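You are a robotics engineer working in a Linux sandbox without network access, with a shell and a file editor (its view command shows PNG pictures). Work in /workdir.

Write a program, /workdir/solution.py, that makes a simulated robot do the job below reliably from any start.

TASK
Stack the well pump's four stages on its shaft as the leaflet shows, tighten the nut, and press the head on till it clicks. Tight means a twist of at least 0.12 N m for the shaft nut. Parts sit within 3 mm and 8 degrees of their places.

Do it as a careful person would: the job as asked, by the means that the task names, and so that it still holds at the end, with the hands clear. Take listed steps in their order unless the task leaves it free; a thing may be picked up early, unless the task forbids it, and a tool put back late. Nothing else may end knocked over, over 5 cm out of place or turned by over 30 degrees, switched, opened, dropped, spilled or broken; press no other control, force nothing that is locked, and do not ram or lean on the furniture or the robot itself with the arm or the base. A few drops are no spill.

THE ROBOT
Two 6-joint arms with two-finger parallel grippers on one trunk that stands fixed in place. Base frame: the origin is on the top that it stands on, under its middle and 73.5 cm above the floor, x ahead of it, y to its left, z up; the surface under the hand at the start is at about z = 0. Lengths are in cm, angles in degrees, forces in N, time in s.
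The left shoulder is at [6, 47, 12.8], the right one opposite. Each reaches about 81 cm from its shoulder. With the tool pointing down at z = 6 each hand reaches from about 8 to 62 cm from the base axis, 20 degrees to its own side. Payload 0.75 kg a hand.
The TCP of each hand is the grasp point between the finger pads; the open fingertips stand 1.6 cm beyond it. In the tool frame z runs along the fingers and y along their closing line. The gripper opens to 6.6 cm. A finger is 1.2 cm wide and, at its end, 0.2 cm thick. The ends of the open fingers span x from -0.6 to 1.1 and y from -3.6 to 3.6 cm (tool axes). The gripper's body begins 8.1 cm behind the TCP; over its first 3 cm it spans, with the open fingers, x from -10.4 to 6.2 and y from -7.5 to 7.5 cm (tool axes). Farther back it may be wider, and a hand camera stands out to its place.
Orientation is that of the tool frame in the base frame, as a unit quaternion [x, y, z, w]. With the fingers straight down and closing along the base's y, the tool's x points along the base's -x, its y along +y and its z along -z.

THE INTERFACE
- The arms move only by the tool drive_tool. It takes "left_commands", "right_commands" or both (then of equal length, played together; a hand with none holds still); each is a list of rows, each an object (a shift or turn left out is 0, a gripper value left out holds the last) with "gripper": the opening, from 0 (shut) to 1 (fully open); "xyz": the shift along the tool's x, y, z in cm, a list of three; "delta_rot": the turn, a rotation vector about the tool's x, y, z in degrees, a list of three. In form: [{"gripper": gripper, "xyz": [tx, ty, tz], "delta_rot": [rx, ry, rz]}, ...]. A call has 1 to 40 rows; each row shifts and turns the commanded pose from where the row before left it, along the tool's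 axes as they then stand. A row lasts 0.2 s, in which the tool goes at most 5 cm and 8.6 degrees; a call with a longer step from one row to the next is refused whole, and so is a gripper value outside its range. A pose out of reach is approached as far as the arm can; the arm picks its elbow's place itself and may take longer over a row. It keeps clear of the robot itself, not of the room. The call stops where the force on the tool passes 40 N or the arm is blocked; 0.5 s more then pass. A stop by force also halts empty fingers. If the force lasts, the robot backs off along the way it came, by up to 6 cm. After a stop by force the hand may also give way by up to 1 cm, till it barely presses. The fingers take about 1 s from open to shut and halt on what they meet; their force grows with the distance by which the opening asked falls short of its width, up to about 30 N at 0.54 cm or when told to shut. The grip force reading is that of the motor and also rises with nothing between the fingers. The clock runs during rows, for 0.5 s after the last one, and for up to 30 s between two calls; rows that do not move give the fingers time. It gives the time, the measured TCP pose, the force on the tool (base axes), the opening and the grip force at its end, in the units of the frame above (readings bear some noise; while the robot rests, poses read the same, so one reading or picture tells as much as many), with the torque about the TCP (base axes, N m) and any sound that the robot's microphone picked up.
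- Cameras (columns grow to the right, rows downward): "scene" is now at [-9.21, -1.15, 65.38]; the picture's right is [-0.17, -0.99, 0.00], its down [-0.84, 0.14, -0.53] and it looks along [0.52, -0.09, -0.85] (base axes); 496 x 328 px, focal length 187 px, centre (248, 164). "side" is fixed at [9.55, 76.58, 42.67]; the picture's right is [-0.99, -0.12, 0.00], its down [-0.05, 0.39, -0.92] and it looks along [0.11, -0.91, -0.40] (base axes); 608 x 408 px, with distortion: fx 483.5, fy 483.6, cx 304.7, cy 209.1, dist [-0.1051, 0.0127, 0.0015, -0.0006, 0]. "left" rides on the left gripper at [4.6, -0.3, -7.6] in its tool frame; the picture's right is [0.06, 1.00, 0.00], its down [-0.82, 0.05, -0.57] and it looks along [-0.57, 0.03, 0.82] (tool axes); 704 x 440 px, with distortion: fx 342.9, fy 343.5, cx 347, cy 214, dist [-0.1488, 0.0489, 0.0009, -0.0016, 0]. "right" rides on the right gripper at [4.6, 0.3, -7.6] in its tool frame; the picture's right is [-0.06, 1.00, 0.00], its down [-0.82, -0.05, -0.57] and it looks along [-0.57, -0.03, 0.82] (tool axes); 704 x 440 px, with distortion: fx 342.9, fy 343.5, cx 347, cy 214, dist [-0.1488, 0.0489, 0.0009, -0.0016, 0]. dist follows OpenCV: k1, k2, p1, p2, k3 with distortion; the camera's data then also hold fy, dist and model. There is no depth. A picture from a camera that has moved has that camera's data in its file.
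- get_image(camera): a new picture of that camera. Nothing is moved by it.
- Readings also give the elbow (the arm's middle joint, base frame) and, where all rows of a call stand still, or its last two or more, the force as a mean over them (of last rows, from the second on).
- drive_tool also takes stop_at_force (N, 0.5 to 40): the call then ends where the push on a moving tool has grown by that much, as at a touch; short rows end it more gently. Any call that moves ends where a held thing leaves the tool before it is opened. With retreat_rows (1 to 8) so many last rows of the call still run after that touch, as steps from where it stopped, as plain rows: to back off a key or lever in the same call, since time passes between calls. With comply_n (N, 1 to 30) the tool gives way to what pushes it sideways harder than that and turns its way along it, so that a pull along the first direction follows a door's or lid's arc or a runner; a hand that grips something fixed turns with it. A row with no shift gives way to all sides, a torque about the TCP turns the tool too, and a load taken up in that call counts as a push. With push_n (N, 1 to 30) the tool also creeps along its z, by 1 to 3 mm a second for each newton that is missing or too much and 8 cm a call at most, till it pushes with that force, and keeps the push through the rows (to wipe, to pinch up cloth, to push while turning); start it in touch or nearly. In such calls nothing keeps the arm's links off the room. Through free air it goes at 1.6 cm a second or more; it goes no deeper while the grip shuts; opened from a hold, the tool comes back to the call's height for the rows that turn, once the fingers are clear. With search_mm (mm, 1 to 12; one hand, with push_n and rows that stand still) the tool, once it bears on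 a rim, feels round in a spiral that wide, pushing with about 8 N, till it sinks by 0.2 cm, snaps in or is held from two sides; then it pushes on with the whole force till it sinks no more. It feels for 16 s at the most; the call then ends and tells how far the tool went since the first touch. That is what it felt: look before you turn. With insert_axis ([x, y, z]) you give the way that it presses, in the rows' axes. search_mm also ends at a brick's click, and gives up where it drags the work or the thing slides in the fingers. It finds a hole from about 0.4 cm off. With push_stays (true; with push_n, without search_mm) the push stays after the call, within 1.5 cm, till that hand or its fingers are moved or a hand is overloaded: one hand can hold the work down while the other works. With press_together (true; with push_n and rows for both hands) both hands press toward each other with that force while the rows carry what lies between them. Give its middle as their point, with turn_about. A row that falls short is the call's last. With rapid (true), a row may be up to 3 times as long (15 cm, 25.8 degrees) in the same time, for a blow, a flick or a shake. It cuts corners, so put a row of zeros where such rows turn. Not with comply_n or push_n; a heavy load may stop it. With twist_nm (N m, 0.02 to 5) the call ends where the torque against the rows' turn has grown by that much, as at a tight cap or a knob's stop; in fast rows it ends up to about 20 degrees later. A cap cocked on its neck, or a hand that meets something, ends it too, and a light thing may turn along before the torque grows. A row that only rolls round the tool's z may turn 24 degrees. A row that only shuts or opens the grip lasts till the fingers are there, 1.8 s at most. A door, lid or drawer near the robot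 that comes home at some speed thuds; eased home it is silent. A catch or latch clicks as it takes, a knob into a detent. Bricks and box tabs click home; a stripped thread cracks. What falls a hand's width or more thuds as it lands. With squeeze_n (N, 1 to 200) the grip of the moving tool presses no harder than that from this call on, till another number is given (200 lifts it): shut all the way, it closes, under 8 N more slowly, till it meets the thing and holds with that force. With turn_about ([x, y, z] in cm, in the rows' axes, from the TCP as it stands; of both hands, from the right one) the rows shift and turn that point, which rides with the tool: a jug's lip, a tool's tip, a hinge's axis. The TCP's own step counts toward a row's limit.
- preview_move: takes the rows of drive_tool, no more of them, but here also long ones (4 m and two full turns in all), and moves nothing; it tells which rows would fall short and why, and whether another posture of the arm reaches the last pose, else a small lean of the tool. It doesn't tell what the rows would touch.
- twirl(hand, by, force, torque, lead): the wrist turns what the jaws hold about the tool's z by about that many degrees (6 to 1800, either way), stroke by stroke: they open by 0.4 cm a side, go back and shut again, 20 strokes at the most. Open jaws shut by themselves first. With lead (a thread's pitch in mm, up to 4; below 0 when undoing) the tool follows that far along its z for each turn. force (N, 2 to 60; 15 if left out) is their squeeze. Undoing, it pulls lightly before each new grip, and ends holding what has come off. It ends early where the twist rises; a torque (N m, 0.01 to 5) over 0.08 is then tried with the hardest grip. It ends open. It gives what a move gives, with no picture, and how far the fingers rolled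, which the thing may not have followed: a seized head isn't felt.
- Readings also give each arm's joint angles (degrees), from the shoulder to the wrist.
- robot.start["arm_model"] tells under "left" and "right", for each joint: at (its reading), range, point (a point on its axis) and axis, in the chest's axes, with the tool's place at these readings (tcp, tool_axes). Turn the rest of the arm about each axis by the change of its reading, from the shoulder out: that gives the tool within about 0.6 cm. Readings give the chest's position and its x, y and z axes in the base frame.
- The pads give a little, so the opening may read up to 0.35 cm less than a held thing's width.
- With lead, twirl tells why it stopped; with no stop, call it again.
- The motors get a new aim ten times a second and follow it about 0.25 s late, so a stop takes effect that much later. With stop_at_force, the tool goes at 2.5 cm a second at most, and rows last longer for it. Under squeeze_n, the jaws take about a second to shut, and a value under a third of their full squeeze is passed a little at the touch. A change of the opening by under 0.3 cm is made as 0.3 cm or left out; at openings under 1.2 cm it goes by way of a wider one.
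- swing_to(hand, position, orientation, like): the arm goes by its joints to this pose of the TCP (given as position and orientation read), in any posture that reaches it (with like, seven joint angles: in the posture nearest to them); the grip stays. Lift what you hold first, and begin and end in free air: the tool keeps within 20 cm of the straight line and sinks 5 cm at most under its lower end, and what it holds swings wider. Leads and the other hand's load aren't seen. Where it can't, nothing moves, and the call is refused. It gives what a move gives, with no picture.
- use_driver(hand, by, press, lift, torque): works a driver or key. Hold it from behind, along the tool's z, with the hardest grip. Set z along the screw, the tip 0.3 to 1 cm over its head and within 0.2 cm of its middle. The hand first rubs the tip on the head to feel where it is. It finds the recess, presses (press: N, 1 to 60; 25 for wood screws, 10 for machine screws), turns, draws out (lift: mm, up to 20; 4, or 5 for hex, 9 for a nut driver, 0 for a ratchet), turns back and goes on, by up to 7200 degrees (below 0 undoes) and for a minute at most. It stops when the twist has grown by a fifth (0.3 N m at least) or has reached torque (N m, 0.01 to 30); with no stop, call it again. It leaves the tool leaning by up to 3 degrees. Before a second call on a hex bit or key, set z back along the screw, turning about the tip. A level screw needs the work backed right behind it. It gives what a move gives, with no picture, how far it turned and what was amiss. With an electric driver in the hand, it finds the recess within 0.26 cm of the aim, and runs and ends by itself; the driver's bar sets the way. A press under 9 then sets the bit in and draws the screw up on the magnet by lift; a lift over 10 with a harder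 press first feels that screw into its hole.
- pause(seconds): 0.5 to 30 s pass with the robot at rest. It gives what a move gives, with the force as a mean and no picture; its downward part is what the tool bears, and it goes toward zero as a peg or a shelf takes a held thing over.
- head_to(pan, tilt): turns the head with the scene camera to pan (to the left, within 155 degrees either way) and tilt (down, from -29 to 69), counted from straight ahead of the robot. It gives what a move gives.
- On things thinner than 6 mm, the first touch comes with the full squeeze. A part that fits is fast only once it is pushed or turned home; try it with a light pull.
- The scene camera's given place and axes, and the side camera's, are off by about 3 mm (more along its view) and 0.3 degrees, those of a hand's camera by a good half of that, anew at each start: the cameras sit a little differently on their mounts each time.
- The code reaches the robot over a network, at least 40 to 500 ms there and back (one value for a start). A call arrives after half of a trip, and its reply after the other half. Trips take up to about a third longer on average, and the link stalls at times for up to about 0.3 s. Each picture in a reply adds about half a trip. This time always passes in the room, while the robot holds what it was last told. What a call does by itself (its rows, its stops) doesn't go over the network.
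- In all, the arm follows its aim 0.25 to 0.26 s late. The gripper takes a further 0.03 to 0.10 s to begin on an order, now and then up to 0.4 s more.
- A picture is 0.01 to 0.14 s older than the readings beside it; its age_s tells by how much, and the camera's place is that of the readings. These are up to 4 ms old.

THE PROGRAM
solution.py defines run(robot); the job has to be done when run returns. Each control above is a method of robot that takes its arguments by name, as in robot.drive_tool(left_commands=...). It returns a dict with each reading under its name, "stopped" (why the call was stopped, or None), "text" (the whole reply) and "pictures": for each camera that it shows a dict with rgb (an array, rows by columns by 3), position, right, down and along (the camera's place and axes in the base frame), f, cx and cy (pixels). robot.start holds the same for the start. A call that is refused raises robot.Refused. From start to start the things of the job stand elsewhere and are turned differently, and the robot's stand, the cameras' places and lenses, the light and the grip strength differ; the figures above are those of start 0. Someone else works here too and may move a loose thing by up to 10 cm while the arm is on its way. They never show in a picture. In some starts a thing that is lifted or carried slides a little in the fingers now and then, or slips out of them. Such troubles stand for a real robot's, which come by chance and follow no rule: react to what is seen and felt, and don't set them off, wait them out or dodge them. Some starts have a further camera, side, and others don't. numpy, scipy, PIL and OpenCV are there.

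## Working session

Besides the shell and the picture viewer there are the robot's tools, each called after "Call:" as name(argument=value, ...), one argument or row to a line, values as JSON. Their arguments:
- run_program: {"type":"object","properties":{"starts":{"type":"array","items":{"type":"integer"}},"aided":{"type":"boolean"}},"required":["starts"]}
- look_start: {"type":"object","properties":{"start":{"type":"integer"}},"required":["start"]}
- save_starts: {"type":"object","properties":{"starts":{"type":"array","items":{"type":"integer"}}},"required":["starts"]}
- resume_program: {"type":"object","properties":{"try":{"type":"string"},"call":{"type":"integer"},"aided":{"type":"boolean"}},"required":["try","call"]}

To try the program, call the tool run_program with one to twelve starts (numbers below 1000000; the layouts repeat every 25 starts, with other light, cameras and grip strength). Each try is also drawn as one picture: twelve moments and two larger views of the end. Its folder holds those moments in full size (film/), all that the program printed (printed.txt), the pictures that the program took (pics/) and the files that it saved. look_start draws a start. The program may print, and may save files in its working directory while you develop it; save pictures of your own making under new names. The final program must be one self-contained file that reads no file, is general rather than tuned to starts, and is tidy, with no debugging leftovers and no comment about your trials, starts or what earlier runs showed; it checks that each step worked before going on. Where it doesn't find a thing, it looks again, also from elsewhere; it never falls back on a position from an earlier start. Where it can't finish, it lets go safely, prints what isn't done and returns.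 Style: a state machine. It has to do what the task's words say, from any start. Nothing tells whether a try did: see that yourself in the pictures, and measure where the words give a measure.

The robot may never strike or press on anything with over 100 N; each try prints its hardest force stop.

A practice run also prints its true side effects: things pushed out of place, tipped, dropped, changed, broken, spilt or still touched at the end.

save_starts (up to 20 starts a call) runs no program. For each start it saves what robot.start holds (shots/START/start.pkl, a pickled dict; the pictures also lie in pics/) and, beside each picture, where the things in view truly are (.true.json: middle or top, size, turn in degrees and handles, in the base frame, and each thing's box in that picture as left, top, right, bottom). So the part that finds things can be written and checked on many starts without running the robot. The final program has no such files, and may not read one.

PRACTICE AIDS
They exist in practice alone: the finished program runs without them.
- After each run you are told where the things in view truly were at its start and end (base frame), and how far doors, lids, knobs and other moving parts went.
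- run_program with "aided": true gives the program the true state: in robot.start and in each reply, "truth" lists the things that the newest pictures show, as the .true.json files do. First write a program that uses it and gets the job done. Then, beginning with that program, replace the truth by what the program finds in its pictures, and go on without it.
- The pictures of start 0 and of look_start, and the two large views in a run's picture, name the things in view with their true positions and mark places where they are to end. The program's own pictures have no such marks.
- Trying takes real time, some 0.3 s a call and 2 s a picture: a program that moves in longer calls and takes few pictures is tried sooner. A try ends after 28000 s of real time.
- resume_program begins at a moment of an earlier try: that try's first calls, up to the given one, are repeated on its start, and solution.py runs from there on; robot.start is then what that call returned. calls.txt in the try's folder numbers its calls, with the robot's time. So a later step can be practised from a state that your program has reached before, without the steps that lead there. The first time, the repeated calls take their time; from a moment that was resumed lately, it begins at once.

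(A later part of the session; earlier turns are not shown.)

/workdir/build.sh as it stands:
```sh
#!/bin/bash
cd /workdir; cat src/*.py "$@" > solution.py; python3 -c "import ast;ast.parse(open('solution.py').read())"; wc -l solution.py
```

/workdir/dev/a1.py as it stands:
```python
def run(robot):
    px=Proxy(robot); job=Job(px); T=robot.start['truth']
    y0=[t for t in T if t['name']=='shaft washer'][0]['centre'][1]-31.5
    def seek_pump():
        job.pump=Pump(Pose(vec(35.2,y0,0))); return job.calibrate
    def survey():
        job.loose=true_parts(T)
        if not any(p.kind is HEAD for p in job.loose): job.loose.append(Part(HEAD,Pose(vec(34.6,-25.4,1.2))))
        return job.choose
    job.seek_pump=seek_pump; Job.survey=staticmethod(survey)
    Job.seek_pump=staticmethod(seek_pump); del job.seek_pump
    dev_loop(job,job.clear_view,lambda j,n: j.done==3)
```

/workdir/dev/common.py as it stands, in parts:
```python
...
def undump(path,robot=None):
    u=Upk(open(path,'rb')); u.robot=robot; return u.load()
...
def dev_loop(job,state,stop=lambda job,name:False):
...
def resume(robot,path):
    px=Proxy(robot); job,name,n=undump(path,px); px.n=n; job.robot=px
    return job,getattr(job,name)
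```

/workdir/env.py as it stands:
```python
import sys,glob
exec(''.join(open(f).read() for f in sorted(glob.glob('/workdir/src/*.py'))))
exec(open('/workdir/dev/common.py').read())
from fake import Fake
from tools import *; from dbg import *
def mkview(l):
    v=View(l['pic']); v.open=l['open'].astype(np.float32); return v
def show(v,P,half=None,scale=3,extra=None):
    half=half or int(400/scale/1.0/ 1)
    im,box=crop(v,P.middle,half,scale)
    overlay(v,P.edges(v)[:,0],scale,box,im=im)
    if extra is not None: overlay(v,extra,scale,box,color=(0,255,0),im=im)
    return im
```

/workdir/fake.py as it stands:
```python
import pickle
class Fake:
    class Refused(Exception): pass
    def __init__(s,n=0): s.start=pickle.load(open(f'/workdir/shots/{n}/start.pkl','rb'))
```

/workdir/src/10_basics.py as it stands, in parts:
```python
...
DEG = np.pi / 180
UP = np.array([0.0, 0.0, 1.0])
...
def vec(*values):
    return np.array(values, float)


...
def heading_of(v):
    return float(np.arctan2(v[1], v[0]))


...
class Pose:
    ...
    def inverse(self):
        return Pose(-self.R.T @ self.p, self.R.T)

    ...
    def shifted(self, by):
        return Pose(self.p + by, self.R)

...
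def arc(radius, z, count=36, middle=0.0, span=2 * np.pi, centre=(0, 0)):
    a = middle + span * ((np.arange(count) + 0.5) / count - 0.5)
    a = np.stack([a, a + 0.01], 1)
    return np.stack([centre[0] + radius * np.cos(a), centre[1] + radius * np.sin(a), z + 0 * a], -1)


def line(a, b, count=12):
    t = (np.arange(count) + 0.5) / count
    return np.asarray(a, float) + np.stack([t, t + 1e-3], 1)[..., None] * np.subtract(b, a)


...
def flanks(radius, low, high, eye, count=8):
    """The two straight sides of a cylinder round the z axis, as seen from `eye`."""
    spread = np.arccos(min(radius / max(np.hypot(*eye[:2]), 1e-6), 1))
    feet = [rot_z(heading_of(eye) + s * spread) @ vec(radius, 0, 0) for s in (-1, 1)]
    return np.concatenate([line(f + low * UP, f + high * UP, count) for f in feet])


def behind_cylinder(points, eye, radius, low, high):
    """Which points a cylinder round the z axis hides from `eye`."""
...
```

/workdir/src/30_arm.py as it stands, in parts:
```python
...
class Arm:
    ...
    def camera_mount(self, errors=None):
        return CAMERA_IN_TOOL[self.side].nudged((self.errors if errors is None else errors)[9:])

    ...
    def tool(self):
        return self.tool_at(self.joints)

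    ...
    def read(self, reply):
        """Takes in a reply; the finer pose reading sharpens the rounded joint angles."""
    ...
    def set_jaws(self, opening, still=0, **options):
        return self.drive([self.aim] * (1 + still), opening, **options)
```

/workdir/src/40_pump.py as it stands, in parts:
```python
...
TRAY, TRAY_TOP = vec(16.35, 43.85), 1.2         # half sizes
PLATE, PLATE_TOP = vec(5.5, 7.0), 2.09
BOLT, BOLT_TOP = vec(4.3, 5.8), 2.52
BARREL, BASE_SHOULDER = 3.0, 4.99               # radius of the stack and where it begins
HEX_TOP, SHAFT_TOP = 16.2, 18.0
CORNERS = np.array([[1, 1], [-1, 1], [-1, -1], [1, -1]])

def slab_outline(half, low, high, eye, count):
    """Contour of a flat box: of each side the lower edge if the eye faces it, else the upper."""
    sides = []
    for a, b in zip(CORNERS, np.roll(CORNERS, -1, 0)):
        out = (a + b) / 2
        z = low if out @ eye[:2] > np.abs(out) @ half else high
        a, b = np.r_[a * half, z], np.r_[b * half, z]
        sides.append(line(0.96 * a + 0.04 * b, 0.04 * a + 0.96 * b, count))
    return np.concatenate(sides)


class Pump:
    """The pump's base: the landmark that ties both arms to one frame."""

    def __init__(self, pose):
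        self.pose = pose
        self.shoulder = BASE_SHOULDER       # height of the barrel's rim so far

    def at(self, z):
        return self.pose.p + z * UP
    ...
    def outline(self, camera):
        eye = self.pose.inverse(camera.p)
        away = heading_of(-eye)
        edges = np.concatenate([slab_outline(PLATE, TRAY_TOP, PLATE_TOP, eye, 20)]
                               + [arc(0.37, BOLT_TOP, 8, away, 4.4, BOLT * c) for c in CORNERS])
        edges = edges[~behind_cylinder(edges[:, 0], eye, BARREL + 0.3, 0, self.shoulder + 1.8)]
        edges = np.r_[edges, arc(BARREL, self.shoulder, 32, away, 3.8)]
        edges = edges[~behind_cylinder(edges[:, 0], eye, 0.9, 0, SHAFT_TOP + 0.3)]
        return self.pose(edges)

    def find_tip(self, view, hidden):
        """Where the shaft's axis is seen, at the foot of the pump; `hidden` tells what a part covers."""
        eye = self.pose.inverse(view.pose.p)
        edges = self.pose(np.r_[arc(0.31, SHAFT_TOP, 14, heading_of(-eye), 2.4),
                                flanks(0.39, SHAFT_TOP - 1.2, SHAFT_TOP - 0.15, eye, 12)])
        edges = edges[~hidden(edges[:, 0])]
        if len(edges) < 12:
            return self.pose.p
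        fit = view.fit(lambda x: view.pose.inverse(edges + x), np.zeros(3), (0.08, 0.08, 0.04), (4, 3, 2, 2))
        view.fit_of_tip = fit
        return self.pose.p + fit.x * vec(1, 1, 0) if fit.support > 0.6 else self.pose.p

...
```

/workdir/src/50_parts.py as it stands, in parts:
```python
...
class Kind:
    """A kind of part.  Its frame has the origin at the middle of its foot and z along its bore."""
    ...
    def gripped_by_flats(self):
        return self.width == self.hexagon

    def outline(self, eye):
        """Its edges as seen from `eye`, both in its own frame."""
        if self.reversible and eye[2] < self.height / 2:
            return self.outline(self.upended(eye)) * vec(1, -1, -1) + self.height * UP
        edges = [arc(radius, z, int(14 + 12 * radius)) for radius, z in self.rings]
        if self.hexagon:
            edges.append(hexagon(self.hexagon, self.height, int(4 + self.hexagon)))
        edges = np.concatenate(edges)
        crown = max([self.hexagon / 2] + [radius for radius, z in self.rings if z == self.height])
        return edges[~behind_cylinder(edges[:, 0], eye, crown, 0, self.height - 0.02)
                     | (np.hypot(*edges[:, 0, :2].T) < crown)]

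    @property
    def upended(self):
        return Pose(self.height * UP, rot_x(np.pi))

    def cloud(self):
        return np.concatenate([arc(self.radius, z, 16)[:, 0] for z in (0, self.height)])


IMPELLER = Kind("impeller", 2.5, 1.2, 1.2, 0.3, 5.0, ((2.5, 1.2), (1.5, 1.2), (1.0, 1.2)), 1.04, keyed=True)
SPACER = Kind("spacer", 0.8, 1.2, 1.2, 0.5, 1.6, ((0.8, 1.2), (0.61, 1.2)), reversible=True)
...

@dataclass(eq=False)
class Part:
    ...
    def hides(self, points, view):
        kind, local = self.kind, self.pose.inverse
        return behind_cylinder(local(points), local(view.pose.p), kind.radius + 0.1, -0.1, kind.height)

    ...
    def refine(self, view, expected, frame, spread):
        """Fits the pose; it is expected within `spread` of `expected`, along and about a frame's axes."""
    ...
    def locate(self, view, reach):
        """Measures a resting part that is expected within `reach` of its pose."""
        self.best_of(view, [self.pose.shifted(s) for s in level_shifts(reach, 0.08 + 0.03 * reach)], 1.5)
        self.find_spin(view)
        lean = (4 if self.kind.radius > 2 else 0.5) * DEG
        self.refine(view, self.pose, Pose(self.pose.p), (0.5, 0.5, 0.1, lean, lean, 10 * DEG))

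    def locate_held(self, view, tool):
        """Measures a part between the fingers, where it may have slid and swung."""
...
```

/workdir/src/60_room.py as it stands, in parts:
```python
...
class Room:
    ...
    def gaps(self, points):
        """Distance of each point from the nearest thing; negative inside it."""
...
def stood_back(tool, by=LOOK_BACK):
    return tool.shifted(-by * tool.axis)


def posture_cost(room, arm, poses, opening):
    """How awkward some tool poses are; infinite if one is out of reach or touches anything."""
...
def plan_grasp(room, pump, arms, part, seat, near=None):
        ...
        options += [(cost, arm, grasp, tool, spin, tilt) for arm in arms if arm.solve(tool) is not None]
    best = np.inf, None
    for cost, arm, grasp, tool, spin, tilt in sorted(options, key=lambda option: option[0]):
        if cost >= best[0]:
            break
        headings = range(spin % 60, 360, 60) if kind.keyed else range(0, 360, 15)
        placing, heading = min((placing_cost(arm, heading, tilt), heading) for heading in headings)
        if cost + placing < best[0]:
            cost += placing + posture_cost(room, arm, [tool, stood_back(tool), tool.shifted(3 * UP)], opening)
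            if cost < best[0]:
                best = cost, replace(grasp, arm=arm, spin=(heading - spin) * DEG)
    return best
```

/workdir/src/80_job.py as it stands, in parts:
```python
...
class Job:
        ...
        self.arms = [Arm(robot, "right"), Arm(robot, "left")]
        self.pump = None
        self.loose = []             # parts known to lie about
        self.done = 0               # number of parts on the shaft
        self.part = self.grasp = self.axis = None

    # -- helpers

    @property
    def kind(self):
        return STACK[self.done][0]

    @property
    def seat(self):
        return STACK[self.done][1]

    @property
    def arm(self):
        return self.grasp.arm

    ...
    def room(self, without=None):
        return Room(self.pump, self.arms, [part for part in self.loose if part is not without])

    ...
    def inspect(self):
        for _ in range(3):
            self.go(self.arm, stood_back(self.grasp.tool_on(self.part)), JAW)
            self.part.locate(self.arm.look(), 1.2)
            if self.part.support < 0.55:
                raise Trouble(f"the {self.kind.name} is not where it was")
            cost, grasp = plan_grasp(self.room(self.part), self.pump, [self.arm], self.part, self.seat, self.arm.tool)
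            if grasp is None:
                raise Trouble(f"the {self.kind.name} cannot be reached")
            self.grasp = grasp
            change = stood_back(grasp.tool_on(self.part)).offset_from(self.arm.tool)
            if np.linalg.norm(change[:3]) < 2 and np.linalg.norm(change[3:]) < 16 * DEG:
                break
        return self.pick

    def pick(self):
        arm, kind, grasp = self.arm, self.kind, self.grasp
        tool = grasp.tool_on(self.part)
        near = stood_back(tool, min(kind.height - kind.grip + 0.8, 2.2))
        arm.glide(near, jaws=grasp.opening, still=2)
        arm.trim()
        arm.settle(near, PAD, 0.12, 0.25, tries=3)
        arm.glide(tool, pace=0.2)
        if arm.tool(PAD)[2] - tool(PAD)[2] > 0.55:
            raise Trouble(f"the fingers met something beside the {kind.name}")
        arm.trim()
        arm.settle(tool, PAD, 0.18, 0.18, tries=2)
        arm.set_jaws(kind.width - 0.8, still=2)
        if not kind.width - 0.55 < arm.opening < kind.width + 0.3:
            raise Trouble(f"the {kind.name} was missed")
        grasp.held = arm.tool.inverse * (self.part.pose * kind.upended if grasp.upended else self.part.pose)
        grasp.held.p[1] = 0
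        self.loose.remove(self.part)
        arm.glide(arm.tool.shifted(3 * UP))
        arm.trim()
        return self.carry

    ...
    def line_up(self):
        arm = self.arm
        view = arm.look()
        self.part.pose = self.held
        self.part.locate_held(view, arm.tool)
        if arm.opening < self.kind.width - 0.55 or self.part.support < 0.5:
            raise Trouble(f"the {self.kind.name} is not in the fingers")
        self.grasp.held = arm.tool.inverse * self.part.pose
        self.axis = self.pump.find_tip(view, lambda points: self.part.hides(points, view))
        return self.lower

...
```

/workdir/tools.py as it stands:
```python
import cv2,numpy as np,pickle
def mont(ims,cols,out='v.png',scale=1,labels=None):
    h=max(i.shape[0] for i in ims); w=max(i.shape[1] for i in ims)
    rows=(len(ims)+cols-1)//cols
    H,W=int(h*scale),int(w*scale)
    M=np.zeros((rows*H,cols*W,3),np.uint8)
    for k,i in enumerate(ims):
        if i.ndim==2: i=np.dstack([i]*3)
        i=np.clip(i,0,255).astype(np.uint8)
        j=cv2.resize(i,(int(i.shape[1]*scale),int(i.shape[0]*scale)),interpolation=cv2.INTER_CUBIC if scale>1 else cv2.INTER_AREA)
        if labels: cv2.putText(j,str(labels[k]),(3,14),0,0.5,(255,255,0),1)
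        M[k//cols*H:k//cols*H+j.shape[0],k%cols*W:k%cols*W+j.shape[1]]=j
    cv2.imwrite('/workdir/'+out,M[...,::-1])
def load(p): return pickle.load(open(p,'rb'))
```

View /workdir/v.png

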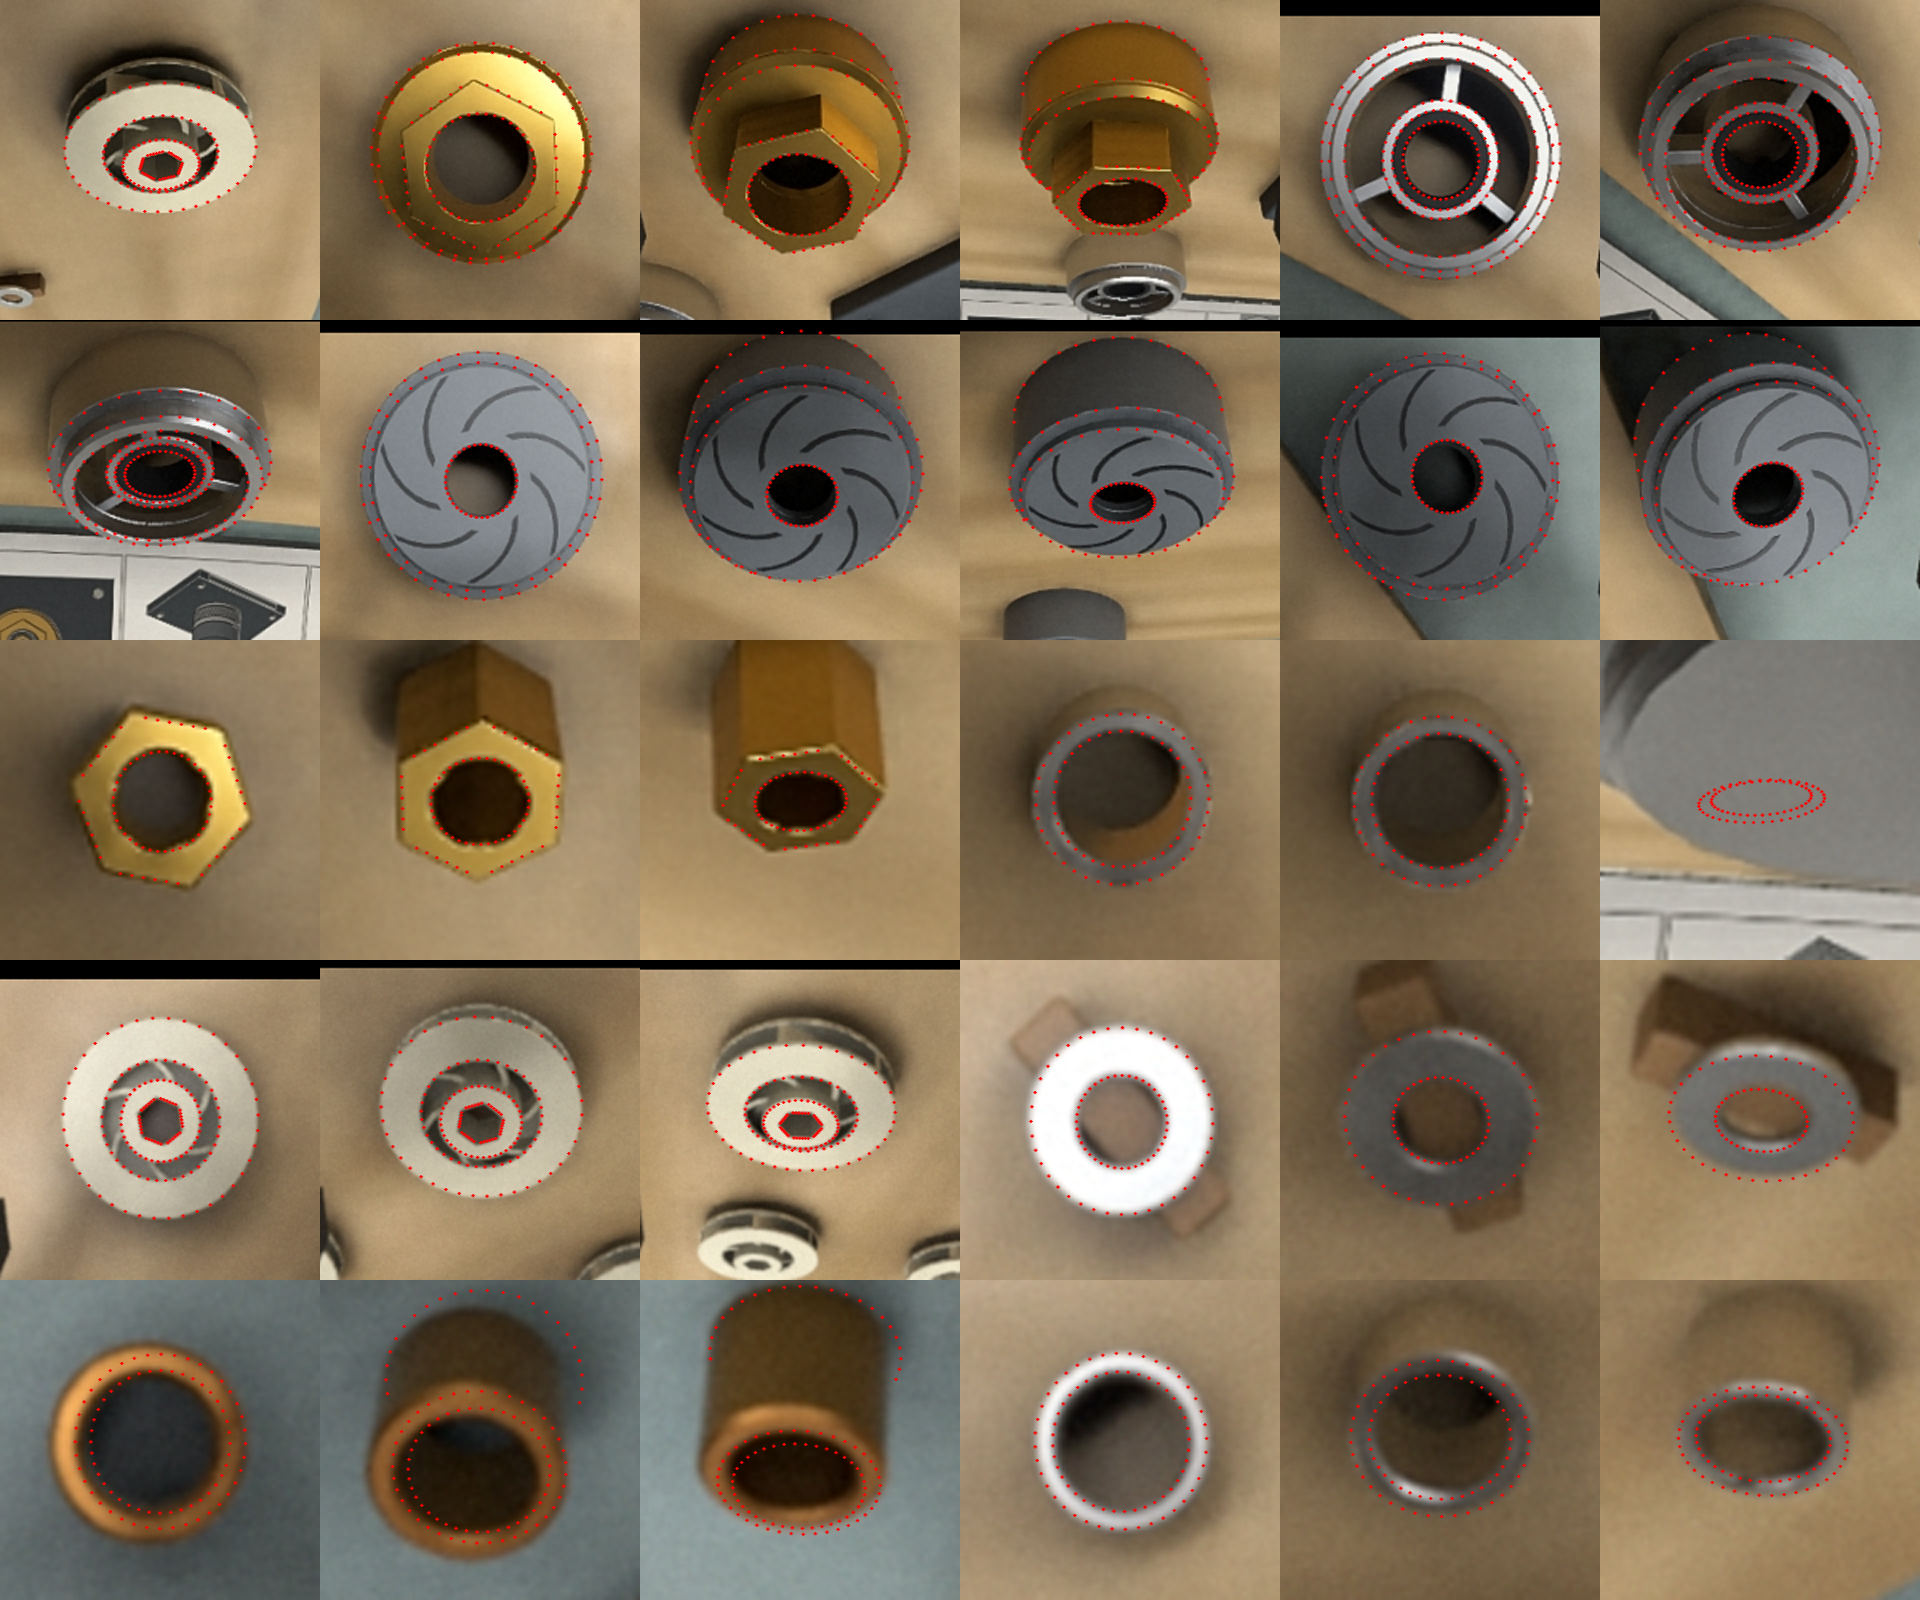

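```bash
cd /workdir && python3 - <<'E'
def sub(f,*pairs):
    s=open(f).read()
    for a,b in zip(pairs[::2],pairs[1::2]):
        assert a in s,(f,a)
        s=s.replace(a,b)
    open(f,'w').write(s)
open('ed.py','w').write('''def sub(f,*pairs):
    f='/workdir/'+f; s=open(f).read()
    for a,b in zip(pairs[::2],pairs[1::2]):
        assert a in s,(f,a)
        s=s.replace(a,b)
    open(f,'w').write(s)
def between(f,a,b,new):
    f='/workdir/'+f; s=open(f).read(); i=s.index(a); j=s.index(b,i) if b else len(s)
    open(f,'w').write(s[:i]+new+s[j:])
''')
from ed import *
sub('src/40_pump.py',"PLATE, PLATE_TOP = vec(5.5, 7.0), 2.09","PLATE, PLATE_FOOT, PLATE_TOP = vec(5.5, 7.0), 1.37, 2.3","vec(4.3, 5.8), 2.52","vec(4.3, 5.8), 2.74","3.0, 4.99 ","3.0, 5.2  ","16.2, 18.0","16.4, 18.2",
 "slab_outline(PLATE, TRAY_TOP, PLATE_TOP,","plate_outline(","arc(0.37, BOLT_TOP","arc(0.36, BOLT_TOP","arc(0.31, SHAFT_TOP","arc(0.32, SHAFT_TOP","flanks(0.39,","flanks(0.385,","plate_outline( ","plate_outline(")
between('src/40_pump.py',"def slab_outline","class Pump",'''def plate_outline(eye, count):
    """Contour of the pump's plate: of each side the lower edge if the eye faces it, else the upper."""
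    sides = []
    for a, b in zip(CORNERS, np.roll(CORNERS, -1, 0)):
        out = (a + b) / 2
        z = PLATE_FOOT if out @ eye[:2] > np.abs(out) @ PLATE else PLATE_TOP
        a, b = np.r_[a * PLATE, z], np.r_[b * PLATE, z]
        sides.append(line(0.96 * a + 0.04 * b, 0.04 * a + 0.96 * b, count))
    return np.concatenate(sides)


''')
between('src/50_parts.py','IMPELLER = Kind','@dataclass(eq=False)','''IMPELLER = Kind("impeller", 2.5, 1.2, 0.9, 0.15, 5.0, ((2.5, 0.9), (1.5, 0.9), (1.0, 1.2)), 1.03, keyed=True)
SPACER = Kind("spacer", 0.8, 1.2, 1.2, 0.5, 1.6, ((0.79, 1.2), (0.63, 1.2)), reversible=True)
DIFFUSER = Kind("diffuser", 3.0, 2.8, 2.4, 1.1, 6.0, ((3.0, 2.4), (2.7, 2.8), (0.86, 2.8)))
BUSH = Kind("bush", 0.9, 1.6, 1.6, 0.6, 1.8, ((0.89, 1.6), (0.63, 1.6)), reversible=True)
SPIDER = Kind("spider", 3.0, 2.6, 2.05, 0.9, 6.0,
              ((2.97, 2.05), (2.68, 2.6), (2.3, 2.6), (1.44, 2.03), (1.2, 2.03), (0.94, 2.03)))
WASHER = Kind("washer", 0.9, 0.2, 0.2, -0.25, 1.8, ((0.89, 0.2), (0.44, 0.2)), reversible=True)
NUT = Kind("nut", 0.87, 1.6, 1.6, 0.7, 1.5, ((0.45, 1.6),), 1.44, reversible=True)
HEAD = Kind("head", 3.0, 4.1, 2.17, 3.0, 3.6, ((3.0, 2.17), (2.75, 2.53), (1.3, 4.1)), 3.62, keyed=True)

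# The leaflet's order, with the height at which each part's foot comes to sit.
STACK = [(kind, seat + 2.4 * stage) for stage in range(4)
         for kind, seat in ((IMPELLER, 5.6), (SPACER, 6.8), (DIFFUSER, 5.2))]
STACK += [(BUSH, 15.2), (SPIDER, 14.8), (WASHER, 16.8), (NUT, 17.0), (HEAD, 16.8)]


''')
sub('src/50_parts.py',"return self.width == self.hexagon","return self.width < 2 * self.radius")
sub('src/60_room.py','''            cost += placing + posture_cost(room, arm, [tool, stood_back(tool), tool.shifted(3 * UP)], opening)
''','''            cost += placing + posture_cost(room, arm, [tool, stood_back(tool), tool.shifted(3 * UP)], opening)
            sight = np.linspace(stood_back(tool)(arm.camera_mount().p), part.middle + kind.height / 2 * UP, 20)
            cost += 4 * max(1 - room.gaps(sight[:-4]).min(), 0)
''')
E
./build.sh dev/common.py dev/a1.py; sed -i 's/vec(34.6,-25.4,1.2)/vec(36.2,-24.6,1.2)/' dev/a1.py;  ./build.sh dev/common.py dev/a1.py
```

```text
1260 solution.py
1260 solution.py
```

Call:
run_program(
  starts=[0],
  aided=true,
)

```text
start 0: the program ran to its end; ended at 161 s after 87 calls; force stops 0; side effects: none; picture: runs/016_start0/film.png
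truly, at the start (base frame, cm): stage impeller middle [25.2, 4.0, 2.4], turned -90.0 degrees; steel spacer middle [46.8, -2.2, 1.8], turned -55.0 degrees; stage diffuser middle [15.7, -31.3, 2.0], turned 87.0 degrees; stage impeller middle [25.2, 13.2, 2.4], turned -78.0 degrees; steel spacer middle [45.4, 10.1, 1.8], turned -84.0 degrees; stage diffuser middle [20.9, -15.3, 2.6], turned -47.0 degrees; stage impeller middle [34.4, 4.0, 2.4], turned -66.0 degrees; steel spacer middle [44.7, -7.5, 1.8], turned 57.0 degrees; stage diffuser middle [34.5, -38.9, 2.6], turned -98.0 degrees; stage impeller middle [34.4, 13.2, 2.4], turned -54.0 degrees; steel spacer middle [47.7, 21.4, 1.8], turned 51.0 degrees; stage diffuser middle [46.6, -43.0, 2.6], turned 53.0 degrees; bronze bush middle [15.8, 21.6, 0.8], turned -61.0 degrees; bearing spider middle [47.1, -21.1, 2.5], turned -9.0 degrees; shaft washer middle [32.2, 21.5, 2.1], turned -90.0 degrees; shaft nut middle [24.9, -24.2, 2.0], turned -24.0 degrees
truly, at the end (base frame, cm): stage impeller middle [25.2, 4.0, 2.4], turned -90.0 degrees; steel spacer middle [35.2, -9.9, 7.5], turned -91.0 degrees; stage diffuser middle [15.7, -31.3, 2.0], turned 87.0 degrees; stage impeller middle [35.2, -10.0, 6.3], turned -90.0 degrees; steel spacer middle [45.4, 10.1, 1.8], turned -84.0 degrees; stage diffuser middle [20.9, -15.3, 2.6], turned -47.0 degrees; stage impeller middle [34.4, 4.0, 2.4], turned -66.0 degrees; steel spacer middle [44.7, -7.5, 1.8], turned 57.0 degrees; stage diffuser middle [34.5, -38.9, 2.6], turned -98.0 degrees; stage impeller middle [34.4, 13.2, 2.4], turned -54.0 degrees; steel spacer middle [47.7, 21.4, 1.8], turned 51.0 degrees; stage diffuser middle [46.6, -43.0, 2.6], turned 53.0 degrees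; bronze bush middle [15.8, 21.6, 0.8], turned -61.0 degrees; bearing spider middle [47.1, -21.1, 2.5], turned -9.0 degrees; shaft washer middle [32.2, 21.5, 2.1], turned -90.0 degrees; shaft nut middle [24.9, -24.2, 2.0], turned -24.0 degrees
ltilt 32 ('axis', array([-0.05, -0.07,  0.  ]))
[39] t=0 real=95 lower 0
  lower 17.92 [ 0.01  0.01 17.97]
  lower 17.17 [ 0.09 -0.04 17.25]
  lower 16.45 [ 0.12  0.   16.56]
  lower 15.76 [ 0.01  0.09 16.06]
  lower 15.26 [ 0.02  0.08 15.52]
  lower 13.52 [ 0.    0.09 13.8 ]
  lower 11.8 [-0.    0.11 11.94]
  lower 9.94 [ 0.05  0.11 10.13]
  lower 8.13 [0.02 0.12 8.47]
  lower 6.47 [0.   0.12 6.69]
  lower 4.8 [0.07 0.17 5.86]
[55] t=100 real=127 release 0
[58] t=105 real=134 check 0
  seated [0.01 0.04 5.71] 0.77
   impeller right mid [35.21 -9.96  6.31] yaw -120 tilt 0.2 sup 0.77 truth [35.2, -10.0, 6.3] yaw -90.0 tilt 0 tooltilt 32 
[59] t=0 real=135 choose 1
[59] t=0 real=138 inspect 1
   spacer right mid [46.78 -2.16  1.83] yaw -55 tilt 0.2 sup 0.95 truth [46.8, -2.2, 1.8] yaw -55.0 tilt 0 tooltilt 32 
[61] t=0 real=146 pick 1
   open 1.5 force 21.0 pad in part [-0.03  0.02  0.54]
[66] t=122 real=156 carry 1
[67] t=126 real=162 line_up 1
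   spacer right mid [35.27 -9.95 21.55] yaw -89 tilt 1.6 sup 0.74 truth [35.3, -9.9, 21.5] yaw -90.0 tilt 1 tooltilt 31 ('axis', array([0.01, 0.04, 0.  ]))
[68] t=0 real=164 lower 1
  lower 17.84 [-0.04  0.04 17.88]
  lower 17.08 [-0.1  -0.07 17.12]
  lower 16.32 [-0.05 -0.01 16.36]
  lower 15.56 [-0.06 -0.01 15.55]
  lower 13.55 [-0.06 -0.01 13.51]
  lower 11.51 [-0.01 -0.03 11.63]
  lower 9.63 [-0.11 -0.05  9.78]
  lower 7.78 [-0.03 -0.03  7.81]
  lower 6.0 [0.06 0.06 6.83]
[80] t=144 real=190 release 1
[83] t=149 real=195 check 1
  seated [ 0.01 -0.01  6.85] 0.41
   spacer right mid [ 35.21 -10.01   7.45] yaw -90 tilt 0.4 sup 0.41 truth [35.2, -9.9, 7.5] yaw -91.0 tilt 0 tooltilt 31 
[84] t=0 real=198 choose 2
[85] t=156 real=205 inspect 2
Traceback (most recent call last):
  File "solution.py", line 1243, in dev_loop
    state=job.advance(state) if hasattr(job,'advance') else state(); report(job,name)
                                                            ~~~~~^^
  File "solution.py", line 1081, in inspect
    raise Trouble(f"the {self.kind.name} is not where it was")
<run_path>.Trouble: the diffuser is not where it was
Traceback (most recent call last):
  File "solution.py", line 1243, in dev_loop
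    state=job.advance(state) if hasattr(job,'advance') else state(); report(job,name)
                                                            ~~~~~^^
  File "solution.py", line 1081, in inspect
    raise Trouble(f"the {self.kind.name} is not where it was")
<run_path>.Trouble: the diffuser is not where it was
```

```bash
cd /workdir && head -20 runs/016_start0/printed.txt; python3 - <<'E'
exec(open('env.py').read())
L=undump('runs/016_start0/log.pkl')
ims=[]
for l in L[12:]:
    v=mkview(l); P=Part(l['part'].kind,l['part'].pose); ex=None
    if l['state']=='line_up':
        P.pose=l['tool']*l['held']; P.locate_held(v,l['tool'])
        pump=Pump(l['pump']); ax=pump.find_tip(v,lambda p:P.hides(p,v)); eye=pump.pose.inverse(v.pose.p)
        ex=np.r_[arc(0.32, SHAFT_TOP, 14, heading_of(-eye), 2.4),flanks(0.385, SHAFT_TOP - 1.2, SHAFT_TOP - 0.15, eye, 12)][:,0]+ax
    elif l['state']=='inspect': P.locate(v,1.2)
    else: P.refine(v,P.pose,Pose(P.pose.p),(0.05, 0.05, 0.4, 2 * DEG, 2 * DEG, 5 * DEG))
    print(l['state'],P.middle,P.support)
    ims.append(show(v,P,120,3.6,ex) if P.kind.radius<2 and l['state']=='line_up' and 0 else show(v,P,150,1.6,ex) if P.kind.radius>2 else show(v,P,80,3,ex))
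mont(ims,4)
E
```

```text
[0] t=0 real=0 clear_view 0
[4] t=9 real=8 seek_pump 0
[4] t=9 real=8 calibrate 0
[29] t=0 real=61 survey 0
[29] t=0 real=61 choose 0
[30] t=60 real=68 inspect 0
   impeller right mid [25.13 13.29  2.36] yaw -108 tilt 0.4 sup 0.98 truth [25.2, 13.2, 2.4] yaw -78.0 tilt 0 tooltilt 32 
[32] t=0 real=76 pick 0
   open 4.74 force 29.1 pad in part [0.05 0.01 0.1 ]
[37] t=75 real=87 carry 0
[38] t=80 real=93 line_up 0
   impeller right mid [35.26 -9.92 20.99] yaw -120 tilt 0.6 sup 0.89 truth [35.3, -10.0, 21.0] yaw -90.0 tilt 1 tooltilt 32 ('axis', array([-0.05, -0.07,  0.  ]))
[39] t=0 real=95 lower 0
  lower 17.92 [ 0.01  0.01 17.97]
  lower 17.17 [ 0.09 -0.04 17.25]
  lower 16.45 [ 0.12  0.   16.56]
  lower 15.76 [ 0.01  0.09 16.06]
  lower 15.26 [ 0.02  0.08 15.52]
  lower 13.52 [ 0.    0.09 13.8 ]
  lower 11.8 [-0.    0.11 11.94]
inspect [25.12859346 13.29241015  2.36056385] 0.9772727272727273
line_up [35.2635321  -9.91557293 20.99117548] 0.8928571428571429
check [35.20907351 -9.95707098  6.31300673] 0.7727272727272727
inspect [46.78319001 -2.15518955  1.83276006] 0.9545454545454546
line_up [35.27207274 -9.95320156 21.54582629] 0.7419354838709677
check [ 35.20941983 -10.01300063   7.45157569] 0.4090909090909091
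inspect [ 20.95038338 -15.47363643   2.62096418] 0.5445544554455446
```

View /workdir/v.png

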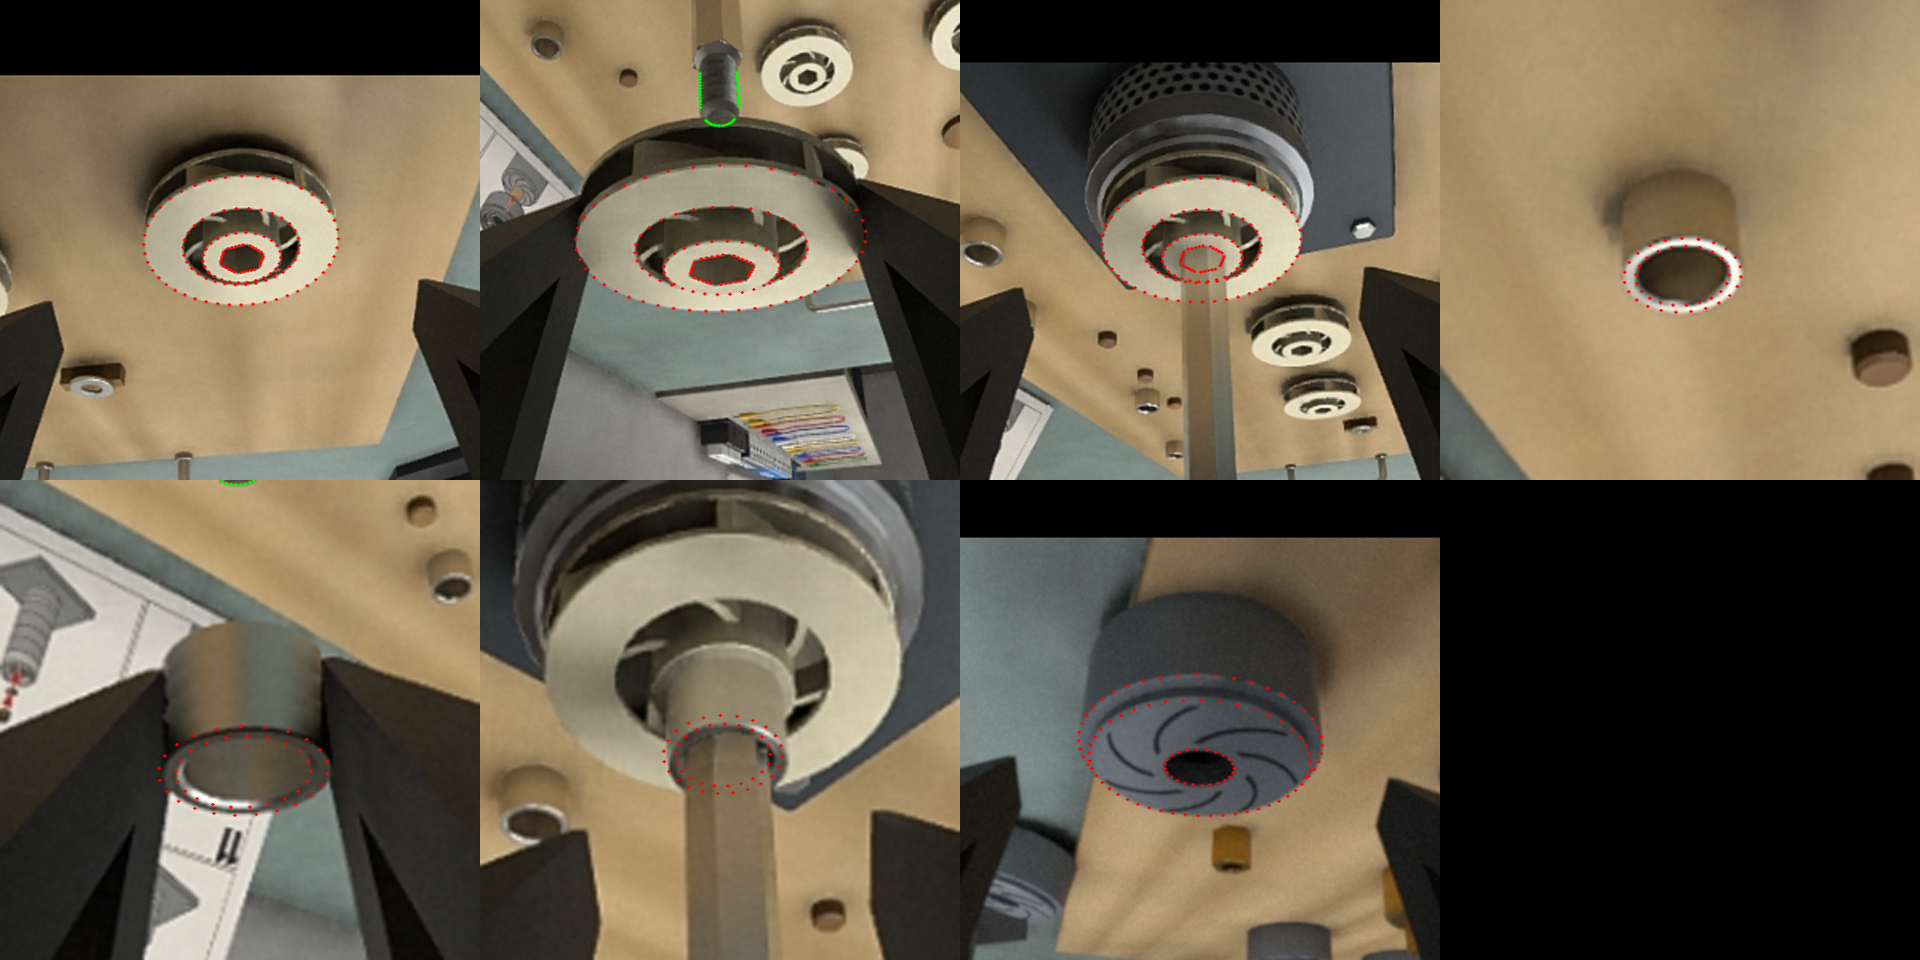

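```bash
cd /workdir && python3 - <<'E'
from ed import *
between('src/50_parts.py','        edges = np.concatenate(edges)\n','    @property\n    def upended','''        edges = np.concatenate(edges)
        crown = max([self.hexagon / 2] + [radius for radius, z in self.rings if z == self.height])
        edges = edges[~behind_cylinder(edges[:, 0], eye, crown, 0, self.height - 0.02)
                      | (np.hypot(*edges[:, 0, :2].T) < crown)]
        off_axis = np.hypot(*eye[:2])
        if off_axis > self.radius + 0.3 * abs(eye[2]) and self.wall > 0.5 and self is not NUT:
            span = 2 * np.arccos(self.radius / off_axis)
            edges = np.r_[edges, arc(self.radius, 0, int(8 + 6 * self.radius), heading_of(eye), span)]
            if self is not IMPELLER:
                edges = np.r_[edges, flanks(self.radius, 0.1, self.wall - 0.1, eye, 6)]
        return edges

''')
sub('src/50_parts.py','(IMPELLER, 5.6), (SPACER, 6.8)','(IMPELLER, 5.7), (SPACER, 6.9)','(BUSH, 15.2)','(BUSH, 15.3)','(WASHER, 16.8), (NUT, 17.0)','(WASHER, 16.9), (NUT, 17.1)')
sub('src/80_job.py','arm.set_jaws(kind.width - 0.8, still=2)','arm.set_jaws(0, still=1)','self.part.support < 0.55','self.part.support < 0.4','self.part.support < 0.5:','self.part.support < 0.35:')
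E
cat > dev/r.py <<'E'
def run(robot):
    job,state=resume(robot,CK)
    dev_loop(job,state,STOP)
E
cat > res.sh <<'E'
#!/bin/bash
# res.sh <ck path> <stop expr> [dev file]
cd /workdir; printf "CK='%s'\nSTOP=lambda j,n: %s\n" "/workdir/$1" "$2" > dev/_p.py; ./build.sh dev/common.py dev/_p.py ${3:-dev/r.py}
E
chmod +x res.sh; ./res.sh runs/016_start0/ck_0084_choose_2.pkl "j.done==15"
```

```text
1260 solution.py
```

Call:
resume_program(
  try="016_start0",
  call=84,
  aided=true,
)

```text
start 0: the program ran to its end; ended at 713 s after 329 calls; force stops 0; side effects: wp spider is still touched; wp washer is still touched; picture: runs/017_start0/film.png
truly, at the start (base frame, cm): stage impeller middle [25.2, 4.0, 2.4], turned -90.0 degrees; steel spacer middle [46.8, -2.2, 1.8], turned -55.0 degrees; stage diffuser middle [15.7, -31.3, 2.0], turned 87.0 degrees; stage impeller middle [25.2, 13.2, 2.4], turned -78.0 degrees; steel spacer middle [45.4, 10.1, 1.8], turned -84.0 degrees; stage diffuser middle [20.9, -15.3, 2.6], turned -47.0 degrees; stage impeller middle [34.4, 4.0, 2.4], turned -66.0 degrees; steel spacer middle [44.7, -7.5, 1.8], turned 57.0 degrees; stage diffuser middle [34.5, -38.9, 2.6], turned -98.0 degrees; stage impeller middle [34.4, 13.2, 2.4], turned -54.0 degrees; steel spacer middle [47.7, 21.4, 1.8], turned 51.0 degrees; stage diffuser middle [46.6, -43.0, 2.6], turned 53.0 degrees; bronze bush middle [15.8, 21.6, 0.8], turned -61.0 degrees; bearing spider middle [47.1, -21.1, 2.5], turned -9.0 degrees; shaft washer middle [32.2, 21.5, 2.1], turned -90.0 degrees; shaft nut middle [24.9, -24.2, 2.0], turned -24.0 degrees
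truly, at the end (base frame, cm): stage impeller middle [35.3, -10.0, 8.7], turned -150.0 degrees; steel spacer middle [35.3, -10.0, 7.5], turned -90.0 degrees; stage diffuser middle [35.3, -9.9, 13.8], turned 45.0 degrees; stage impeller middle [35.3, -10.0, 6.3], turned -90.0 degrees; steel spacer middle [35.3, -10.0, 12.2], turned -120.0 degrees; stage diffuser middle [35.3, -10.0, 6.6], turned -35.0 degrees; stage impeller middle [35.3, -10.0, 11.0], turned -90.0 degrees; steel spacer middle [35.3, -10.0, 9.8], turned 60.0 degrees; stage diffuser middle [35.3, -10.0, 11.4], turned -77.0 degrees; stage impeller middle [35.3, -10.0, 13.4], turned -90.0 degrees; steel spacer middle [35.3, -10.0, 14.6], turned 62.0 degrees; stage diffuser middle [35.3, -10.0, 9.0], turned 93.0 degrees; bronze bush middle [35.3, -10.0, 16.0], turned -104.0 degrees; bearing spider middle [35.3, -10.0, 16.1], turned -2.0 degrees; shaft washer middle [35.3, -10.1, 17.5], turned -151.0 degrees; shaft nut middle [24.9, -24.2, 2.0], turned -24.0 degrees
35.2, -9.9, 16.0] yaw -104.0 tilt 0 tooltilt 30 
[369] t=0 real=830 choose 13
[369] t=0 real=830 inspect 13
   spider right mid [ 47.12 -21.04   2.45] yaw -8 tilt 0.5 sup 0.75 truth [47.1, -21.1, 2.5] yaw -9.0 tilt 0 tooltilt 16 
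[371] t=0 real=837 pick 13
   open 5.89 force 29.5 pad in part [0.03 0.04 0.75]
[375] t=640 real=852 carry 13
[376] t=644 real=861 line_up 13
   spider right mid [35.08 -9.65 21.89] yaw 0 tilt 0.1 sup 0.67 truth [35.1, -9.7, 21.9] yaw -1.0 tilt 1 tooltilt 16 ('axis', array([0., 0., 0.]))
[377] t=0 real=863 lower 13
  lower 17.95 [ 0.04  0.03 17.96]
  lower 17.16 [ 0.04  0.04 17.24]
  lower 16.44 [-0.01  0.   16.54]
  lower 15.74 [ 0.02  0.02 16.08]
  lower 15.28 [-0.02  0.01 15.61]
  lower 14.81 [-0.    0.02 15.12]
  lower 14.0 [ 0.06  0.2  14.71]
[388] t=657 real=910 release 13
[391] t=661 real=936 check 13
  seated [ 0.03  0.13 14.73] 0.72
   spider right mid [35.22 -9.88 16.03] yaw -0 tilt 0.7 sup 0.72 truth [35.3, -9.9, 16.0] yaw -2.0 tilt 0 tooltilt 16 
[392] t=0 real=938 choose 14
[393] t=665 real=944 inspect 14
   washer left mid [31.91 21.38  2.12] yaw -90 tilt 0.2 sup 0.70 truth [32.2, 21.5, 2.1] yaw -90.0 tilt 0 tooltilt 32 
[395] t=0 real=951 pick 14
   open 1.7 force 30.2 pad in part [-0.    0.21 -0.28]
[402] t=680 real=965 carry 14
[403] t=685 real=974 line_up 14
   washer left mid [35.49 -9.9  20.51] yaw -149 tilt 0.6 sup 0.76 truth [35.5, -10.1, 20.4] yaw -150.0 tilt 0 tooltilt 32 ('axis', array([0.06, 0.04, 0.  ]))
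[404] t=0 real=975 lower 14
  lower 17.84 [ 0.04 -0.02 18.29]
  wiggle [-0.05  0.01 18.  ]
  lower 17.2 [-0.06  0.02 17.97]
  wiggle [-0.05  0.04 17.52]
  lower 16.72 [-0.05  0.01 17.47]
  wiggle [-0.05  0.03 17.46]
  lower 16.66 [-0.04 -0.02 17.46]
Traceback (most recent call last):
  File "solution.py", line 1250, in dev_loop
    state=job.advance(state) if hasattr(job,'advance') else state(); report(job,name)
                                                            ~~~~~^^
  File "solution.py", line 1152, in lower
    raise Trouble(f"the {self.kind.name} does not go down")
<run_path>.Trouble: the washer does not go down
Traceback (most recent call last):
  File "solution.py", line 1250, in dev_loop
    state=job.advance(state) if hasattr(job,'advance') else state(); report(job,name)
                                                            ~~~~~^^
  File "solution.py", line 1152, in lower
    raise Trouble(f"the {self.kind.name} does not go down")
<run_path>.Trouble: the washer does not go down
```

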